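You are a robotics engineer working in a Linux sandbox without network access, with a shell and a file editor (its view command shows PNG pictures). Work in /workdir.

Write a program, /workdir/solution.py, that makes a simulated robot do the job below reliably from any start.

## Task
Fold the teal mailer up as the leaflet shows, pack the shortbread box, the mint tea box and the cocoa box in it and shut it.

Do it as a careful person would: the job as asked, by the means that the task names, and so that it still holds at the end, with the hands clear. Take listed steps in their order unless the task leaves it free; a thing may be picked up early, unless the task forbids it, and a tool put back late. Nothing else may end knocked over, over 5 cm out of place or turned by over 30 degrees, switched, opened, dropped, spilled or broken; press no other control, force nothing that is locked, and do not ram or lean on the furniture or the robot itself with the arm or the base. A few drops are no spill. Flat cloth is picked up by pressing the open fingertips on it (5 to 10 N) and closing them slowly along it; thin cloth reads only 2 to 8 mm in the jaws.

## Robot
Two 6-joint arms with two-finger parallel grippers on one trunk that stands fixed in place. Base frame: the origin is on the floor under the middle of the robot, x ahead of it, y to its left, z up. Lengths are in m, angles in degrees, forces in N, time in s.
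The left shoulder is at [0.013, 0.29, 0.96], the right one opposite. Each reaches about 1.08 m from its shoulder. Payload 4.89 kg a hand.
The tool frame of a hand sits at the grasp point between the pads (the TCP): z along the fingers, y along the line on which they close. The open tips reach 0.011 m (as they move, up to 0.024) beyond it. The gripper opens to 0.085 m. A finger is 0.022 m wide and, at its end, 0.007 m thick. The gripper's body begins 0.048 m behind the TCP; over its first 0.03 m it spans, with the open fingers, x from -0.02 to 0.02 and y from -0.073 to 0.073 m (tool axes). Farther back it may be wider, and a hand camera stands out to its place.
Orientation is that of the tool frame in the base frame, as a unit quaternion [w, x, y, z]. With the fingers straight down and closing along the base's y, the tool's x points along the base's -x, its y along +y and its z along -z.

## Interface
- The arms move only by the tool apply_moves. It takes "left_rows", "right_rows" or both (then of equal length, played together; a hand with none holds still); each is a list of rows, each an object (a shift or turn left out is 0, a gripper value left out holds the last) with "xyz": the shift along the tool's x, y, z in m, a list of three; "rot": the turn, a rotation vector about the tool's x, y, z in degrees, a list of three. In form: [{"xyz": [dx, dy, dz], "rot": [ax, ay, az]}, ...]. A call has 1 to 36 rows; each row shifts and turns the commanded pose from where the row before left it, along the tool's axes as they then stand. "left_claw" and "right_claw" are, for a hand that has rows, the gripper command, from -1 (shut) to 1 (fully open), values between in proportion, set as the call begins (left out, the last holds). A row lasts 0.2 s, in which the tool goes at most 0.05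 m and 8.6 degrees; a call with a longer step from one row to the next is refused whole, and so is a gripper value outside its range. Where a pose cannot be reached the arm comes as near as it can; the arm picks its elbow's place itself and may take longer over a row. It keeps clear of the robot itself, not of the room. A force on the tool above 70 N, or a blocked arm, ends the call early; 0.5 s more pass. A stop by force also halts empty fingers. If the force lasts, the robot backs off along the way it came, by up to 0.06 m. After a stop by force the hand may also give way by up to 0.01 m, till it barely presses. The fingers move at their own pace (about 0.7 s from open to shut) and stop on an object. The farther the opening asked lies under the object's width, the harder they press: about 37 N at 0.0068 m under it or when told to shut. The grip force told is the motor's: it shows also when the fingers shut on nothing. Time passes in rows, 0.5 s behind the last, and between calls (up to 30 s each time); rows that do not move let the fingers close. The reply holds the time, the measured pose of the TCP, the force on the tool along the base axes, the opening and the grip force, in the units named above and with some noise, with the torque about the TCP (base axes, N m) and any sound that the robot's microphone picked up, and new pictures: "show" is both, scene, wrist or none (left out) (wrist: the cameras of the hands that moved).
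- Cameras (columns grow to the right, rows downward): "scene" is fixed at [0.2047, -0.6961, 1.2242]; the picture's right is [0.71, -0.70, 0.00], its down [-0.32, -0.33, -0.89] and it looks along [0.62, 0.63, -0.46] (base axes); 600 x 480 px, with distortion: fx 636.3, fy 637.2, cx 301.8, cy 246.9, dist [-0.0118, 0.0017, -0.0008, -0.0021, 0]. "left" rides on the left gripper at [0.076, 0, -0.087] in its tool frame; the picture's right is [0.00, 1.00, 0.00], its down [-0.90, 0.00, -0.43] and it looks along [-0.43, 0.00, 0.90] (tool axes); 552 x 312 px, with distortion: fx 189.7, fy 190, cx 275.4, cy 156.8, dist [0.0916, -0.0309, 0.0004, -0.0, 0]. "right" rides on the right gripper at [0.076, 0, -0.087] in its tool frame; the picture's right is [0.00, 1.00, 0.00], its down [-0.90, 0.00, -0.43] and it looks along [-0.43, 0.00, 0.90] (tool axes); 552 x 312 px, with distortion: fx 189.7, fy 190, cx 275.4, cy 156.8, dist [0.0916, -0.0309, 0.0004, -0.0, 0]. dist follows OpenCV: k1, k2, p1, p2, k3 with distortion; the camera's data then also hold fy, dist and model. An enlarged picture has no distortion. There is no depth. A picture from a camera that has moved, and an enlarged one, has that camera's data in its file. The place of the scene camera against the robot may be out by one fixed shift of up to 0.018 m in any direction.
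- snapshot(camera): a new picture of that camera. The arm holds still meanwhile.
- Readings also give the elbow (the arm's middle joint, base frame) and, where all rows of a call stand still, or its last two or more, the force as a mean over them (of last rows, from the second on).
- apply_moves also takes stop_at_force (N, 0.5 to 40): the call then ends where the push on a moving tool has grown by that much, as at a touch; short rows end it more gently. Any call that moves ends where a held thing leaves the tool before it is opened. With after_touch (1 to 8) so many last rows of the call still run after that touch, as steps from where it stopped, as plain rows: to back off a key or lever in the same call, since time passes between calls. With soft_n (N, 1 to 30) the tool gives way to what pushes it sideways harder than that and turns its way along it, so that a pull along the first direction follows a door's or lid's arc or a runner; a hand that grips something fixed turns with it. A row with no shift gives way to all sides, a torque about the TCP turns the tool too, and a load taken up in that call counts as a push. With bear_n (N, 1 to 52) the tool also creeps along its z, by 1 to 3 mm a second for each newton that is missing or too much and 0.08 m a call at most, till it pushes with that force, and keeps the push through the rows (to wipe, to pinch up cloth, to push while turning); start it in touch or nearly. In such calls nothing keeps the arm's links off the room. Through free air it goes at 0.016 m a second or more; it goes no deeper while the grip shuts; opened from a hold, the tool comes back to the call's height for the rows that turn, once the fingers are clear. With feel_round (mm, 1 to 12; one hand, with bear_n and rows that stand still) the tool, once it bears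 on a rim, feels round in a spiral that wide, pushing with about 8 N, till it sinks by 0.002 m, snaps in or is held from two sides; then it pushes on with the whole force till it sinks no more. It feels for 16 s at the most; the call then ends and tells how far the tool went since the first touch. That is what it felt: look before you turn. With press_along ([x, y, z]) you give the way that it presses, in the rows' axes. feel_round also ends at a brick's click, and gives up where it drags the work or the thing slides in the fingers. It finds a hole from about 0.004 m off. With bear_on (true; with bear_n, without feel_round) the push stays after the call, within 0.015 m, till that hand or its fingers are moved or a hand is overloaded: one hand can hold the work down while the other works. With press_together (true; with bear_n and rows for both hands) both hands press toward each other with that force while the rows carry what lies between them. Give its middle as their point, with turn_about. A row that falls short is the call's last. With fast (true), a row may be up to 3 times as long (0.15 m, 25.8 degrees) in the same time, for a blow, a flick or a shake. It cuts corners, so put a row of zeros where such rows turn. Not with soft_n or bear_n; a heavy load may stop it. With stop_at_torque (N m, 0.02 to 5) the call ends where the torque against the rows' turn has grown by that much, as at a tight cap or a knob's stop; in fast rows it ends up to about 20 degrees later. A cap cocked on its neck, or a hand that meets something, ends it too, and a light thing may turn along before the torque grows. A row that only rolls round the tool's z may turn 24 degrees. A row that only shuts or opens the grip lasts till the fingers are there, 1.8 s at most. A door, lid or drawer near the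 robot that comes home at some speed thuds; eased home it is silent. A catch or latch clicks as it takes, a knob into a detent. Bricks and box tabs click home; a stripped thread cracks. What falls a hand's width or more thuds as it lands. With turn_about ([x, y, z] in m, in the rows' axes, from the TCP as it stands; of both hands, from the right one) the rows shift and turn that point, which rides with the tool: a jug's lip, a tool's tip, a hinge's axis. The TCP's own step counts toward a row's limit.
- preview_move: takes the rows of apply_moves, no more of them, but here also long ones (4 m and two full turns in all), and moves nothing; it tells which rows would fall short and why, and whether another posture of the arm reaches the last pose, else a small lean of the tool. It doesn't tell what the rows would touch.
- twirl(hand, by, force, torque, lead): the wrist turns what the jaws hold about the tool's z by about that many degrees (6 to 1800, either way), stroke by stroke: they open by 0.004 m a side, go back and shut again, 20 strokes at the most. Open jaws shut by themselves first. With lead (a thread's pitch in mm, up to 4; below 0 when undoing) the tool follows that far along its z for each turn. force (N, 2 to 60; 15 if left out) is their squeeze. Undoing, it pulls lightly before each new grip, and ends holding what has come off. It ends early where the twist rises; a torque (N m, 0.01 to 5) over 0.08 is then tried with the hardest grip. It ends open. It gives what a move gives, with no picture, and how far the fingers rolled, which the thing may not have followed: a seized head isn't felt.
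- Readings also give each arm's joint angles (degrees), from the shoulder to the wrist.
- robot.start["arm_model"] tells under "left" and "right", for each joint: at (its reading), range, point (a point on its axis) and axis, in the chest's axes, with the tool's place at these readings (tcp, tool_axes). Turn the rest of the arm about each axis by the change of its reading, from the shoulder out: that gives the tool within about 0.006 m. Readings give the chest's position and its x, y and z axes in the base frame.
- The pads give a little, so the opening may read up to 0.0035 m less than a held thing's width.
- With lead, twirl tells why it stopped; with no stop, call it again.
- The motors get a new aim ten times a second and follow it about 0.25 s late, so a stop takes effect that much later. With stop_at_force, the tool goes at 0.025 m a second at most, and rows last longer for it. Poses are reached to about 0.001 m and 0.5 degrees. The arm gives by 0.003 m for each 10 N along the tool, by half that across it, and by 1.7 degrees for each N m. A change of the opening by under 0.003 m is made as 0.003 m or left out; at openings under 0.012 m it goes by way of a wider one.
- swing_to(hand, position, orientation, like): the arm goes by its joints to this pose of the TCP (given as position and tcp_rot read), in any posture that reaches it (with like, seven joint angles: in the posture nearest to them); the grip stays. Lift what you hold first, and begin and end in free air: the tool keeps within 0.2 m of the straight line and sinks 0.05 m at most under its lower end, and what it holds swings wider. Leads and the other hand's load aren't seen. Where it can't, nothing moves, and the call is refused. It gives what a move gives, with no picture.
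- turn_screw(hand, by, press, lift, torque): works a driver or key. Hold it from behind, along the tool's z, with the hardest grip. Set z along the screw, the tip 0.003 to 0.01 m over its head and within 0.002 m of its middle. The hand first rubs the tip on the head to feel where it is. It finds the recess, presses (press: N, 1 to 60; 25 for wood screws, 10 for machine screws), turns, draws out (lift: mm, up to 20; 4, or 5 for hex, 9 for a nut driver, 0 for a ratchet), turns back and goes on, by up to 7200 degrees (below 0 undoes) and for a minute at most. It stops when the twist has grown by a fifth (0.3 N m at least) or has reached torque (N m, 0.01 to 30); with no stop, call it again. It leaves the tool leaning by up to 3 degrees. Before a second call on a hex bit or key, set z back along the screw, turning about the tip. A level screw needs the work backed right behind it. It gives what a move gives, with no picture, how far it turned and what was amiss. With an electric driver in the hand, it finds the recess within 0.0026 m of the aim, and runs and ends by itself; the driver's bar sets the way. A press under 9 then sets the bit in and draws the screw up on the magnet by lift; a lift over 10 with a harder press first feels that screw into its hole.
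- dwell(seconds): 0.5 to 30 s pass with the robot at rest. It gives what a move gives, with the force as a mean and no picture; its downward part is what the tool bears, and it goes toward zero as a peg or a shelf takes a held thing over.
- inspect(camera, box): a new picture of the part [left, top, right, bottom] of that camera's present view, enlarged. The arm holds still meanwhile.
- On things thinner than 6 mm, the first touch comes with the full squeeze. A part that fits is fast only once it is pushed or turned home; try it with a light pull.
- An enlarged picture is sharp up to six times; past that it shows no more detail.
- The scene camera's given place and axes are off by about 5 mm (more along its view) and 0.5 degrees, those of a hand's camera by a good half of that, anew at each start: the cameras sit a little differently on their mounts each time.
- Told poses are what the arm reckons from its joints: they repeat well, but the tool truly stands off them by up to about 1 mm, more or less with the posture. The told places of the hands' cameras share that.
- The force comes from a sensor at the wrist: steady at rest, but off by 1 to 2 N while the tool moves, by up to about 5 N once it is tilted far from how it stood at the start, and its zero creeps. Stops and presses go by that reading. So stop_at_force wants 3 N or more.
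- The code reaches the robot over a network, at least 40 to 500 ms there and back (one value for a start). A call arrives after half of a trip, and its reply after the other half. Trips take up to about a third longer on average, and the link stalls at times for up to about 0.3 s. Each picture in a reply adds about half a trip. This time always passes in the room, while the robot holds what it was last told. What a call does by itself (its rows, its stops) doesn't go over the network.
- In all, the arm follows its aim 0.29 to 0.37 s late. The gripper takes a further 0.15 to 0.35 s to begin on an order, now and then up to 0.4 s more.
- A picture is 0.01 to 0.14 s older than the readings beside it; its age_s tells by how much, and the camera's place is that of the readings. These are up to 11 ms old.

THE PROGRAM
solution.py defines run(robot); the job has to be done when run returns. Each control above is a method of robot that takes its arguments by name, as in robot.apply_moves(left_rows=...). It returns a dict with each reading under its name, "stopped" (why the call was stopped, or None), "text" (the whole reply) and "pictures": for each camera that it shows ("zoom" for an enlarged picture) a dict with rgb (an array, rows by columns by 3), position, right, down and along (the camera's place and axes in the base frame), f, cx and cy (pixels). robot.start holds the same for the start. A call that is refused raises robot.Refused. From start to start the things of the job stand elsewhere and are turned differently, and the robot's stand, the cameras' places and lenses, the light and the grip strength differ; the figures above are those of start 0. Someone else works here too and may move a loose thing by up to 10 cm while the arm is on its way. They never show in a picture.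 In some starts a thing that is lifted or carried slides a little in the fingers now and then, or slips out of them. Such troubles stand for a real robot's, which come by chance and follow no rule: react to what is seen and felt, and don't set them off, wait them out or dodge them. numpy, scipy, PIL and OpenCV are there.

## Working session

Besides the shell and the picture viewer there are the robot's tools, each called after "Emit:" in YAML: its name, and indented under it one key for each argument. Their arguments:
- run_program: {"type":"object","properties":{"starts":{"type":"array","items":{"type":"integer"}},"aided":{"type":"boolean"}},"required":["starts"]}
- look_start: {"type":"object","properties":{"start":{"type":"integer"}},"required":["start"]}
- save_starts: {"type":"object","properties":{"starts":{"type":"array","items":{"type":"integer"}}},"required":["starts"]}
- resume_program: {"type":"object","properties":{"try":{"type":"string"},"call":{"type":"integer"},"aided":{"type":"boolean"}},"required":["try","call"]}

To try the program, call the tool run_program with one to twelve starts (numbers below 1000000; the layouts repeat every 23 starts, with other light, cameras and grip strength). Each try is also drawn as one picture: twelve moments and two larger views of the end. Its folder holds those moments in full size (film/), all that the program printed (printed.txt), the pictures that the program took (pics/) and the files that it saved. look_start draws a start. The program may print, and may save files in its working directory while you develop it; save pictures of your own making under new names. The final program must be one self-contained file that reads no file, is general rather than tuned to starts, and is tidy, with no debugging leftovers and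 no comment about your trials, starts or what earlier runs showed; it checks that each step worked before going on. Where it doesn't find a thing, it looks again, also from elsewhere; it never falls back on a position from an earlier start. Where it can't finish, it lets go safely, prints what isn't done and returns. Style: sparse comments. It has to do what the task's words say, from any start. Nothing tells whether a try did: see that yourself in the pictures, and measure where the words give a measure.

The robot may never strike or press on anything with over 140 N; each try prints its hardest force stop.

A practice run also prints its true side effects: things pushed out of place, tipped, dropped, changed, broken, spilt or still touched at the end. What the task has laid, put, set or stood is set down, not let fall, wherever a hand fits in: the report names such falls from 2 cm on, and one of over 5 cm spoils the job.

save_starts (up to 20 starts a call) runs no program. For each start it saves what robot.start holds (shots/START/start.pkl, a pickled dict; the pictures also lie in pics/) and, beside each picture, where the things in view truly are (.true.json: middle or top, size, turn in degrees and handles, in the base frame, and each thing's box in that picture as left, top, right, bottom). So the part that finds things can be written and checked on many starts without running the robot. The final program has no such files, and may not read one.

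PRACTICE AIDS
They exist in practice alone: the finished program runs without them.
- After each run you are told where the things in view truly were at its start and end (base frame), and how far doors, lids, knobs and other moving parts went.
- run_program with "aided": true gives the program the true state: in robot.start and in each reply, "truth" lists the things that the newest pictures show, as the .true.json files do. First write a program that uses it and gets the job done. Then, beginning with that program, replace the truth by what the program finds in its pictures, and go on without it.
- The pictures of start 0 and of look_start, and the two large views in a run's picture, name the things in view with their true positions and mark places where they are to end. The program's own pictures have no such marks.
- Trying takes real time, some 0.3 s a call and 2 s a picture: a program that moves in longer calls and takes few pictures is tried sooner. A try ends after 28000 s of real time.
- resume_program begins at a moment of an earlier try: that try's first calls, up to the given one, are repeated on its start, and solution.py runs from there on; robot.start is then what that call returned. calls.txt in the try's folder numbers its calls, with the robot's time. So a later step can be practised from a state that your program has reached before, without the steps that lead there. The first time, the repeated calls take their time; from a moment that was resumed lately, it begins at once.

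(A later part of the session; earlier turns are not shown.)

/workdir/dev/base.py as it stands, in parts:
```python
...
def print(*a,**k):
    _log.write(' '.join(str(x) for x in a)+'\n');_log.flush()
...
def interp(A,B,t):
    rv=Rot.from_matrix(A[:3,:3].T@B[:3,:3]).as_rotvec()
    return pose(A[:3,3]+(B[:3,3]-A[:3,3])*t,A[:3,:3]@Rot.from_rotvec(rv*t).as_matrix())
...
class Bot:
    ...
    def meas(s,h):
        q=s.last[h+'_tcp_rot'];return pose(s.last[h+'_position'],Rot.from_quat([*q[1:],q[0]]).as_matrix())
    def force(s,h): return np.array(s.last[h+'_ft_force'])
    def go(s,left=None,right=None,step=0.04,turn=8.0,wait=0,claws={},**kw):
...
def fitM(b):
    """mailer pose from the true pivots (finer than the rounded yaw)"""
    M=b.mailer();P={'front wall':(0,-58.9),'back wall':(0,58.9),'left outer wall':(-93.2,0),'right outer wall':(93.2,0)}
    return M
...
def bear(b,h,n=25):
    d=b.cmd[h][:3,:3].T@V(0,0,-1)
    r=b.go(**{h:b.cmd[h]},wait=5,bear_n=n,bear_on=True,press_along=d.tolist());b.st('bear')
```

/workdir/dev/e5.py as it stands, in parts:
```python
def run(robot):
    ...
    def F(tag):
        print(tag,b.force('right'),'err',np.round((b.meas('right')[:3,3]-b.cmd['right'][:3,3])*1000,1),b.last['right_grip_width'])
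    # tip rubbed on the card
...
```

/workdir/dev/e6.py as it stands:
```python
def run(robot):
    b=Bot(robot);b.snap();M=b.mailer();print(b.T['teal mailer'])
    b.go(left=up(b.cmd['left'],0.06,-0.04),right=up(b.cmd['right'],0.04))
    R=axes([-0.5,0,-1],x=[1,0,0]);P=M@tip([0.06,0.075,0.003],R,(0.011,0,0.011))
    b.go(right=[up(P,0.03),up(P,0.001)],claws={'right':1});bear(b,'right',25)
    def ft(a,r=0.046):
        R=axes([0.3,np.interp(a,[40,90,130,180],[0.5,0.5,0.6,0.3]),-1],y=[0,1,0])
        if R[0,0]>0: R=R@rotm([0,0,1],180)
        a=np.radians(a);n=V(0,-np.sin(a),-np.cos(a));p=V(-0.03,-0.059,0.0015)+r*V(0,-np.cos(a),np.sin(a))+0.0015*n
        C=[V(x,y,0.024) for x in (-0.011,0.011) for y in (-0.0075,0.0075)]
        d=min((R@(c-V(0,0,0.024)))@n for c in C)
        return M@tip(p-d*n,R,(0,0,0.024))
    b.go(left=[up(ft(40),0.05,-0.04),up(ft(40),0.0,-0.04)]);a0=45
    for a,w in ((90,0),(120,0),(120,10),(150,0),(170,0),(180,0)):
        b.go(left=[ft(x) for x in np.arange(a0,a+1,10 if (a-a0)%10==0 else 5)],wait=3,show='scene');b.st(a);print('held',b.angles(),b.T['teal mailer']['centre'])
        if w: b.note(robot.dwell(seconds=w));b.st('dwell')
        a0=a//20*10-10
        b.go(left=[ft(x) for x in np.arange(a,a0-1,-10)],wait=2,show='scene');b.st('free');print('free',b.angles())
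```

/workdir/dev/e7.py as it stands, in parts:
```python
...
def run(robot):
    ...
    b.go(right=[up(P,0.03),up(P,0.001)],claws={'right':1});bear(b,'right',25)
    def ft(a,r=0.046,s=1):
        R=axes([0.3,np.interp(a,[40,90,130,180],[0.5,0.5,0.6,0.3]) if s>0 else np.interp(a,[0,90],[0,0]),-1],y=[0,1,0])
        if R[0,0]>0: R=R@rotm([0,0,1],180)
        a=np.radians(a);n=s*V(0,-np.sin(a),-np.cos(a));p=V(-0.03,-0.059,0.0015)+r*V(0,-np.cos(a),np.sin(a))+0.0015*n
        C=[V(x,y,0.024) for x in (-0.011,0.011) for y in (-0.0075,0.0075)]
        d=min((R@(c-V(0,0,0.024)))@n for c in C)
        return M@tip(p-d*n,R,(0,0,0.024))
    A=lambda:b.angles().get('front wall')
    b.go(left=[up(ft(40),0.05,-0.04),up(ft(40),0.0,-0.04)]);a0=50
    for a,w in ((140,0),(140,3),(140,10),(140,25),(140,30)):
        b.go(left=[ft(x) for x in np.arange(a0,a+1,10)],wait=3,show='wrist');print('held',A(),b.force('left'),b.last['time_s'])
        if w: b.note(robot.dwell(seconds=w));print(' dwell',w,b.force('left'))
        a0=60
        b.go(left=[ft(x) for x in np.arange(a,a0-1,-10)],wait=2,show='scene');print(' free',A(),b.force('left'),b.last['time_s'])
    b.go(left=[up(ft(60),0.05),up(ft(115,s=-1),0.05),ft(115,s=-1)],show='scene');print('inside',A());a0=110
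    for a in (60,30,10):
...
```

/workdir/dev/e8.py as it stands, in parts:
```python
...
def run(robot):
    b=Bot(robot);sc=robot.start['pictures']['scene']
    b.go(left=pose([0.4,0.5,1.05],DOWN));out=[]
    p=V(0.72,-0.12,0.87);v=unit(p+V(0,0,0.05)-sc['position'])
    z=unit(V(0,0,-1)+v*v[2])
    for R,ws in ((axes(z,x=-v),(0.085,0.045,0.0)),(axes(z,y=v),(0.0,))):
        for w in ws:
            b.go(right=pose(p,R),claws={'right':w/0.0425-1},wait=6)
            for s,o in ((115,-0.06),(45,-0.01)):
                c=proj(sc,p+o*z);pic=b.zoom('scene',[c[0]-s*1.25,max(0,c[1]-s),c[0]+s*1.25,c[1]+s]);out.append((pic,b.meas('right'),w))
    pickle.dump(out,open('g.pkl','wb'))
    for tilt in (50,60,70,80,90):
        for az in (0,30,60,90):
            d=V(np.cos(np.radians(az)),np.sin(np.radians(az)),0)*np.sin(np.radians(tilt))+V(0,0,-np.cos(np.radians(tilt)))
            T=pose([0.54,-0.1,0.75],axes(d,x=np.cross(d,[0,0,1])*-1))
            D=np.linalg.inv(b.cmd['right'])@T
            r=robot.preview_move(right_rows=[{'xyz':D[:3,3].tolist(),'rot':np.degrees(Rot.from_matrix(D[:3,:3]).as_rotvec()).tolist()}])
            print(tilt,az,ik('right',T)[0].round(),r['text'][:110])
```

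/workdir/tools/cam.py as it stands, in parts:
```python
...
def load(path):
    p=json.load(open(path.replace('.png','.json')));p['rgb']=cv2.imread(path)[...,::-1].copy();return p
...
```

```bash
mkdir -p /workdir/sur && cd /workdir && cat > sur/sim.py <<'E'
"""Local stand-in for the robot: mailer, two grippers, table (geometry checks only)."""
import numpy as np, mujoco, cv2, pickle, copy
from scipy.spatial.transform import Rotation as Rot
from scipy.spatial import ConvexHull
EAR=[(90,61.5),(142,61.5),(145,65),(145,100),(120,113.5),(90,116)]
WING=[(82,226.5),(132,208),(132,169),(123,153),(115,141),(108,134),(97,125.5),(90,123),(82,121.5)]
def rect(a,b,c,d): return [(a,c),(b,c),(b,d),(a,d)]
PAN={'front wall':('base',(0,-58.9),(-1,0),rect(-90,90,-117.3,-58.9),180),
 'back wall':('base',(0,58.9),(1,0),rect(-90,90,58.9,117.9),180),
 'lid':('back wall',(0,117.9),(1,0),rect(-82.5,82.5,117.9,232.2),165),
 'tuck flap':('lid',(0,232.2),(1,0),[(-77.5,232.2),(77.5,232.2),(77.5,263),(71,278.5),(55.5,285),(-55.5,285),(-71,278.5),(-77.5,263)],155)}
for s,n in((1,'right'),(-1,'left')):
    m=lambda P,t=1:[(s*x,t*y) for x,y in P];ax=(0,-s)
    PAN[n+' front ear']=('front wall',(s*89.8,-88),ax,m(EAR,-1),55)
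    PAN[n+' back ear']=('back wall',(s*89.8,88),ax,m(EAR),55)
    PAN[n+' lid wing']=('lid',(s*82,174),ax,m(WING),105)
    PAN[n+' outer wall']=('base',(s*93.2,0),ax,m(rect(93.2,152.2,-60.3,60.3)),120)
    PAN[n+' wall top']=(n+' outer wall',(s*152.2,0),ax,m(rect(152.2,159.1,-56,56)),112)
    PAN[n+' inner wall']=(n+' wall top',(s*159.1,0),ax,m([(159.1,-56),(216,-53),(216,53),(159.1,56)]),112)
BOX={'shortbread box':(.08,.045,.03),'mint tea box':(.075,.045,.036),'cocoa box':(.06,.042,.034)}
def tipz(h): return np.interp(h,[0,.011,.0225,.033,.0425],[.024,.0235,.0215,.017,.011])
def f(v): return ' '.join('%.6g'%x for x in np.ravel(v))
def xml(edge,mpose,boxes,starts):
    A='';
    def body(n,o):
        nonlocal A
        par,piv,ax,P,L=PAN[n];piv=np.array(piv,float)
        A+=f'<mesh name="{n}" vertex="{f([[(x-piv[0])/1e3,(y-piv[1])/1e3,z] for x,y in P for z in(-.0015,.0015)])}"/>'
        hi=100 if 'top' in n else 175
        return f'<body name="{n}" pos="{f([*(piv-o)/1e3,0])}"><joint name="{n}" axis="{ax[0]} {ax[1]} 0" range="-100 {hi}" armature="2e-5" damping="0.002"/><geom name="{n}" class="card" type="mesh" mesh="{n}"/>'+''.join(body(c,piv) for c in PAN if PAN[c][0]==n)+'</body>'
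    B=''.join(body(c,np.zeros(2)) for c in PAN if PAN[c][0]=='base')
    a=np.radians(mpose[2])/2
    W=f'<body name="base" pos="{mpose[0]} {mpose[1]} .7415" quat="{np.cos(a)} 0 0 {np.sin(a)}"><freejoint/><geom name="base" class="card" type="box" size=".0932 .0589 .0015"/>{B}</body>'
    for n,(x,y,yaw) in boxes.items():
        a=np.radians(yaw)/2;s=np.array(BOX[n])/2
        W+=f'<body name="{n}" pos="{x} {y} {.74+s[2]}" quat="{np.cos(a)} 0 0 {np.sin(a)}"><freejoint/><geom name="{n}" type="box" size="{f(s)}" mass=".05"/></body>'
    A+=f'<mesh name="palm" vertex="{f([[x,s*y,z] for x in(-.02,.02) for s in(-1,1) for y,z in((.022,-.048),(.041,-.083),(.041,-.103))])}"/>'
    act=eq=''
    for i,h in enumerate(('left','right')):
        G=lambda n,r:f'<geom name="{h}:{n}" contype="{2<<i}" conaffinity="{1+(4>>i)}" mass="0.01" {r}/>'
        W+=f'<body name="{h}" gravcomp="1" pos="{f(starts[h])}" quat="0 0 1 0"><freejoint name="{h}"/><inertial pos="0 0 0" mass="3" diaginertia=".03 .03 .03"/>'
        W+=G('palm','type="mesh" mesh="palm"')+G('body','type="cylinder" size=".038 .05" pos="0 0 -.145"')+G('wrist','type="cylinder" size=".058 .055" pos="0 0 -.24"')
        W+=G('block','type="box" size=".012 .02 .018" pos="-.041 0 -.101"')+G('cam','type="box" size=".016 .014 .016" pos=".081 0 -.099"')+G('stalk','type="box" size=".02 .008 .008" pos=".05 0 -.112"')
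        for s in(1,-1):
            W+=G(f'link{s}','type="box" size=".015 .006 .03"')+G(f'inner{s}','type="box" size=".0195 .004 .027"')+G(f'drive{s}','type="box" size=".013 .006 .018"')
            W+=f'<body gravcomp="1" name="{h}{s}"><joint name="{h}{s}y" type="slide" axis="0 {s} 0" range="0 .0425" armature=".5" damping="150"/><joint name="{h}{s}z" type="slide" axis="0 0 1" armature=".5" damping="50"/>'
            W+=G(f'pad{s}',f'type="box" size=".011 .0035 .01875" pos="0 {s*.0035} -.01875"')+G(f'back{s}',f'type="box" size=".007 .003 .018" pos="0 {s*.0098} -.0245"')+G(f'fol{s}',f'type="box" size=".014 .014 .006" pos="0 {s*.0175} -.047"')+'</body>'
            act+=f'<position name="{h}{s}y" joint="{h}{s}y" kp="11000" forcerange="-37 37"/><position name="{h}{s}z" joint="{h}{s}z" kp="50000"/>'
        W+='</body>';eq+=f'<joint joint1="{h}1y" joint2="{h}-1y" solref=".004 1" solimp=".99 .999 .001"/>'
    return f'''<mujoco><option timestep="0.002" integrator="implicitfast" cone="elliptic" impratio="10"><flag multiccd="enable"/></option>
<default><geom friction="0.5" solref="0.004 1" solimp=".99 .999 .001"/><joint solreffriction=".004 1" solimpfriction=".999 .9999 .001" solreflimit=".004 1" solimplimit=".99 .999 .001"/><default class="card"><geom density="180"/></default></default>
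<asset>{A}</asset><worldbody><geom name="table" type="box" size=".35 .565 .015" pos="{edge+.35} -.085 .725"/>{W}</worldbody><equality>{eq}</equality><actuator>{act}</actuator></mujoco>'''
class Refused(Exception): pass
class Robot:
    Refused=Refused
    def __init__(s,edge=0.58,mpose=(0.622,0,-90),boxes={},keep=0.54):
        st={'left':(0.55,0.25,1.04),'right':(0.55,-0.3,1.04)};s.edge=edge;s.keep=keep
        s.m=m=mujoco.MjModel.from_xml_string(xml(edge,mpose,boxes,st));s.d=d=mujoco.MjData(m);s.boxes=boxes
        s.cmd={h:np.array([[-1,0,0,p[0]],[0,1,0,p[1]],[0,0,-1,p[2]],[0,0,0,1.]]) for h,p in st.items()}
        s.aim={h:s.cmd[h].copy() for h in st};s.w={h:.0425 for h in st};s.wn=dict(s.w);s.F={h:np.zeros(3) for h in st};s.bear={}
        for h in st:
            for k in(1,-1): d.joint(f'{h}{k}y').qpos=.0425;d.joint(f'{h}{k}z').qpos=.011
        s.j=np.array([m.joint(n).id for n in PAN]);s.qa=m.jnt_qposadr[s.j];s.da=m.jnt_dofadr[s.j];s.L=np.array([p[4] for p in PAN.values()])/180
        s.mx=np.zeros(len(PAN));s.n0=np.zeros(len(PAN));s.lock={};s.hist=[];s.seen={};s.names=[m.geom(i).name for i in range(m.ngeom)];s.peak=0
        s.bid={h:m.body(h).id for h in st};s.hd={h:m.jnt_dofadr[m.joint(h).id] for h in st}
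        for h in st: m.dof_damping[s.hd[h]:s.hd[h]+3]=350;m.dof_damping[s.hd[h]+3:s.hd[h]+6]=3
        s.shape();mujoco.mj_forward(m,d);s.start=s.reply()
    def shape(s):
        m,d=s.m,s.d
        for h in s.w:
            o=float(d.joint(h+'1y').qpos[0]);t=tipz(o)
            K=np.array([np.interp(o,[0,.0225,.0425],[.055,.061,.062]),np.interp(o,[0,.0225,.0425],[-.063,-.075,-.09])])
            for k in(1,-1):
                for n,a,b in(('link',(o+.0255,t-.049),K),('inner',(o+.008,t-.047),(.013,-.083)),('drive',K,(.031,-.09))):
                    g=m.geom(f'{h}:{n}{k}');a=np.array(a)*(k,1);b=np.array(b)*(k,1);c=(a+b)/2;an=-np.arctan2(*(a-b))
                    g.pos[:]=(0,*c);g.quat[:]=(np.cos(an/2),np.sin(an/2),0,0);g.size[2]=np.linalg.norm(a-b)/2+.003;m.geom_sameframe[g.id]=0
                    m.geom_rbound[g.id]=.1;m.geom_aabb[g.id,3:]=g.size
                d.actuator(f'{h}{k}y').ctrl=s.wn[h];d.actuator(f'{h}{k}z').ctrl=t
            b=s.bid[h];m.bvh_aabb[m.body_bvhadr[b]:m.body_bvhadr[b]+m.body_bvhnum[b]]=(0,0,0,.35,.35,.35)
    def crease(s,dt):
        q=np.degrees(s.d.qpos[s.qa]);s.mx=np.maximum(s.mx,np.abs(q));a=np.maximum(s.mx,21)
        M=np.interp(a,[21,35,50,180],[.27,.2,.17,.19])*s.L
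        el=np.interp(a,[21,40,72,113,131,161,180],[21,30,44,62,69,77,84])
        sg=np.sign(q-s.n0);over=np.maximum(np.abs(q-s.n0)-np.where(sg*s.n0<0,np.minimum(el,30),el),0);s.n0+=sg*over
        tgt=s.keep*q;cr=(q>40)&(tgt>s.n0);s.n0[cr]+=(tgt-s.n0)[cr]*dt/2.5
        k=M/(el+7.8);s.m.jnt_stiffness[s.j]=np.degrees(k);s.m.qpos_spring[s.qa]=np.radians(s.n0);s.m.dof_frictionloss[s.da]=k*7.8
        for n in('left','right'):
            i=[list(PAN).index(n+t) for t in(' outer wall',' wall top',' inner wall')]
            if abs(q[i[0]]-90)<5 and abs(q[i].sum()-270)<4: s.lock[n]=1
            if n in s.lock:
                s.m.jnt_stiffness[s.j[i]]=3;s.m.qpos_spring[s.qa[i]]=np.pi/2
    def tick(s):
        m,d=s.m,s.d
        for h in s.w: s.wn[h]+=np.clip(s.w[h]-s.wn[h],-.0012,.0012)
        s.shape();s.crease(.02)
        for h in s.w:
            b=s.bid[h];s.aim[h][:3,3]+=(s.cmd[h][:3,3]-s.aim[h][:3,3])*.25
            s.aim[h][:3,:3]=Rot.from_rotvec(Rot.from_matrix(s.cmd[h][:3,:3]@s.aim[h][:3,:3].T).as_rotvec()*.25).as_matrix()@s.aim[h][:3,:3]
            R=d.xmat[b].reshape(3,3);F=R@(np.array([6000,6000,3300])*(R.T@(s.aim[h][:3,3]-d.xpos[b])))
            d.xfrc_applied[b,:3]=F;d.xfrc_applied[b,3:]=34*Rot.from_matrix(s.aim[h][:3,:3]@R.T).as_rotvec()
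        mujoco.mj_step(m,d,10)
        for h in s.w: s.F[h]=np.zeros(3)
        c6=np.zeros(6)
        for i,c in enumerate(d.contact):
            a,b=s.names[c.geom1],s.names[c.geom2]
            if ':' in a or ':' in b:
                mujoco.mj_contactForce(m,d,i,c6);F=c.frame.reshape(3,3).T@c6[:3]
                for n,k in((a,-1),(b,1)):
                    if ':' in n: s.F[n.split(':')[0]]+=k*F
                if c6[0]>.05: key=tuple(sorted((a,b),key=lambda n:':' not in n));s.seen[key]=max(s.seen.get(key,0),c6[0])
        s.peak=max(s.peak,*[np.linalg.norm(v) for v in s.F.values()])
        for h,(n,ax) in s.bear.items(): s.cmd[h][:3,3]+=ax*np.clip((n+s.F[h]@ax)*.0006,-.016,.016)*.02
        if round(d.time/.02)%25==0: s.hist.append(s.frame())
    def frame(s): return dict(t=s.d.time,pos=s.d.geom_xpos.copy(),mat=s.d.geom_xmat.copy(),size=s.m.geom_size.copy())
    def reply(s,stopped=None):
        d=s.d;r={'stopped':stopped,'text':'','time_s':round(d.time,1),'pictures':{}}
        for h in s.w:
            b=s.bid[h];r.update({h+'_position':d.xpos[b].round(4).tolist(),h+'_tcp_rot':d.xquat[b].tolist(),h+'_ft_force':s.F[h].round(1).tolist(),h+'_grip_width':round(2*float(d.joint(h+'1y').qpos[0]),4),h+'_grasp_force':float(abs(d.actuator(h+'1y').force[0]))})
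        T=[]
        for n,b in(('teal mailer','base'),*[(k,k) for k in s.boxes]):
            R=d.body(b).xmat;T.append({'name':n,'centre':d.body(b).xpos.round(4).tolist(),'yaw':round(np.degrees(np.arctan2(R[3],R[0])),1),'tilt':round(np.degrees(np.arccos(min(R[8],1))),1)})
        r['truth']=T+[{'name':'teal mailer '+n,'now':round(float(np.degrees(d.qpos[a])))} for n,a in zip(PAN,s.qa)]
        return r
    def touched(s):
        o=' '.join(f'[{a}~{b} {v:.0f}]' for (a,b),v in s.seen.items())+f' peak {s.peak:.0f}';s.seen={};s.peak=0;return o
    def dwell(s,seconds):
        for _ in range(int(seconds/.02)): s.tick()
        return s.reply()
    def apply_moves(s,left_rows=None,right_rows=None,left_claw=None,right_claw=None,show=None,stop_at_force=None,bear_n=None,bear_on=False,press_along=(0,0,1),**kw):
        rows={h:r for h,r in(('left',left_rows),('right',right_rows)) if r};stopped=None
        for h,c in(('left',left_claw),('right',right_claw)):
            if c is not None: s.w[h]=(c+1)*.02125-(.0035 if c==-1 else 0)
        for h in rows:
            s.bear.pop(h,None)
            if bear_n: s.bear[h]=(bear_n,s.cmd[h][:3,:3]@np.array(press_along,float))
        F0={h:s.F[h].copy() for h in rows}
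        for i in range(len(next(iter(rows.values())))):
            n=10
            for h in rows:
                L=np.linalg.norm(rows[h][i].get('xyz',(0,0,0)));assert L<=.0501 and np.linalg.norm(rows[h][i].get('rot',(0,0,0))[:2])<=8.61
                if stop_at_force: n=max(n,int(L/.025/.02))
            base={h:s.cmd[h].copy() for h in rows};prev={h:np.zeros(3) for h in rows}
            for k in range(n):
                for h in rows:
                    p=base[h][:3,:3]@np.array(rows[h][i].get('xyz',(0,0,0)))*(k+1)/n;s.cmd[h][:3,3]+=p-prev[h];prev[h]=p
                    s.cmd[h][:3,:3]=base[h][:3,:3]@Rot.from_rotvec(np.radians(rows[h][i].get('rot',(0,0,0)))*(k+1)/n).as_matrix()
                s.tick()
                if stop_at_force and any(np.linalg.norm(s.F[h]-F0[h])>stop_at_force for h in rows): stopped='the force changed by as much as was asked'
                if any(np.linalg.norm(s.F[h])>70 for h in rows): stopped='force over 70 N'
                if stopped: break
            if stopped:
                for h in rows: s.cmd[h][:3,3]=s.d.xpos[s.bid[h]];s.aim[h]=s.cmd[h].copy()
                break
        s.dwell(.5+(1 if bear_n else 0))
        if not bear_on:
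            for h in rows: s.bear.pop(h,None)
        return s.reply(stopped)
    def meshes(s):
        m=s.m;out=[]
        for i,n in enumerate(s.names):
            t=m.geom_type[i]
            if t==7: a=m.mesh_vertadr[m.geom_dataid[i]];P=m.mesh_vert[a:a+m.mesh_vertnum[m.geom_dataid[i]]].astype(float)
            elif t==5: P=np.array([[np.cos(a),np.sin(a),z] for a in np.arange(12)*np.pi/6 for z in(-1,1)],float)
            else: P=np.array([[x,y,z] for x in(-1,1) for y in(-1,1) for z in(-1,1)],float)
            out.append((n,int(t),P,ConvexHull(P).simplices))
        return out
def render(meshes,fr,centre,az,el,span=0.42,px=400):
    a,e=np.radians([az,el]);al=np.array([np.cos(a)*np.cos(e),np.sin(a)*np.cos(e),-np.sin(e)]);rt=np.array([np.sin(a),-np.cos(a),0]);C=np.array([rt,np.cross(al,rt),al])
    img=np.full((px,px,3),255,np.uint8);zb=np.full((px,px),1e9);ids=np.zeros((px,px),int);L=np.array([-.3,-.55,-.78])
    for i,(n,t,P,S) in enumerate(meshes):
        z=fr['size'][i];P=P if t==7 else P*((z[0],z[0],z[1]) if t==5 else z)
        Q=(P@fr['mat'][i].reshape(3,3).T+fr['pos'][i]-centre)@C.T/span*px+(px/2,px/2,0);mid=Q.mean(0)
        col=np.array((150,190,230) if n=='table' else ((60,60,230) if 'pad' in n else (170,130,110) if n[0]=='l' else (130,130,130)) if ':' in n else (60,200,60) if 'box' in n else (60,200,230) if 'ear' in n else (220,120,220) if 'wing' in n else (200,200,60))
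        for tri in Q[S]:
            N=np.cross(tri[1]-tri[0],tri[2]-tri[0]);N/=np.linalg.norm(N)+1e-12
            if N@(tri[0]-mid)<0: N=-N
            if N[2]>-1e-3: continue
            lo=np.clip(np.floor(tri[:,:2].min(0)),0,px).astype(int);hi=np.clip(np.ceil(tri[:,:2].max(0))+1,0,px).astype(int)
            if (hi<=lo).any(): continue
            mk=np.zeros((hi[1]-lo[1],hi[0]-lo[0]),np.uint8);cv2.fillConvexPoly(mk,np.round((tri[:,:2]-lo)*16).astype(np.int32),1,shift=4)
            v,u=np.nonzero(mk);u=u+lo[0];v=v+lo[1];D=np.clip(tri[0,2]-(N[0]*(u-tri[0,0])+N[1]*(v-tri[0,1]))/N[2],tri[:,2].min(),tri[:,2].max());k=D<zb[v,u]
            zb[v[k],u[k]]=D[k];img[v[k],u[k]]=col*(.55+.45*max(N@L,0));ids[v[k],u[k]]=i
    img[:-1,:-1][(ids[:-1,:-1]!=ids[1:,:-1])|(ids[:-1,:-1]!=ids[:-1,1:])]//=2
    cv2.putText(img,'%.1f'%fr['t'],(4,14),0,.45,(0,0,0));return img
E
cat > sur/view.py <<'E'
"""view.py az,el[;az,el] t1 t2 ... [span=] -> v/m.png"""
import sys,pickle,numpy as np,cv2
sys.path.insert(0,'/workdir/sur');import sim
M,H=pickle.load(open('/workdir/sur/hist.pkl','rb'));o=dict(a.split('=') for a in sys.argv[2:] if '=' in a)
ts=[float(a) for a in sys.argv[2:] if '=' not in a];views=[tuple(map(float,v.split(','))) for v in sys.argv[1].split('/')]
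b=[m[0] for m in M].index('base');px=int(o.get('px',330));I=[]
for v in views:
    for t in ts:
        fr=min(H,key=lambda f:abs(f['t']-t));I.append(sim.render(M,fr,fr['pos'][b]+(float(o.get('x',0.02)),float(o.get('y',0)),float(o.get('z',.07))),*v,float(o.get('span',.42)),px))
n=min(len(I),int(o.get('n',4)));I+=[I[0]*0]*(-len(I)%n)
cv2.imwrite('/workdir/v/m.png',np.vstack([np.hstack(I[i:i+n]) for i in range(0,len(I),n)]))
E
python3 -c "
import sys,time;sys.path.insert(0,'sur');import sim,pickle
r=sim.Robot();t=time.time();r.apply_moves(right_rows=[{'xyz':[0,.03,.03]}]*6,right_claw=-1,left_rows=[{'xyz':[0,-.02,.03]}]*6,left_claw=0);print(r.dwell(5),time.time()-t,r.m.body_subtreemass[1])
pickle.dump((r.meshes(),r.hist),open('sur/hist.pkl','wb'))" | cut -c1-900; python3 sur/view.py 0,5/30,35 6 px=500 span=0.6
```

```text
{'stopped': None, 'text': '', 'time_s': 6.7, 'pictures': {}, 'left_position': [0.55, 0.13, 0.86], 'left_tcp_rot': [9.910745950930083e-39, 2.621437216599175e-39, 0.9999999999999992, -3.490338577451467e-17], 'left_ft_force': [0.0, 0.0, 0.0], 'left_grip_width': 0.0425, 'left_grasp_force': 5.684341886080802e-14, 'right_position': [0.55, -0.12, 0.86], 'right_tcp_rot': [-1.3544734849976919e-39, -1.2331898266125216e-38, 0.9999999999999994, -4.17591461981867e-17], 'right_ft_force': [0.0, 0.0, 0.0], 'right_grip_width': -0.0, 'right_grasp_force': 37.0, 'truth': [{'name': 'teal mailer', 'centre': [0.622, 0.0, 0.7415], 'yaw': np.float64(-90.0), 'tilt': np.float64(0.0)}, {'name': 'teal mailer front wall', 'now': 0}, {'name': 'teal mailer back wall', 'now': 0}, {'name': 'teal mailer lid', 'now': 0}, {'name': 'teal mailer tuck flap', 'now': 0}, {'name': 'teal mailer right front ear', 'now': 0}, {'name'
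```

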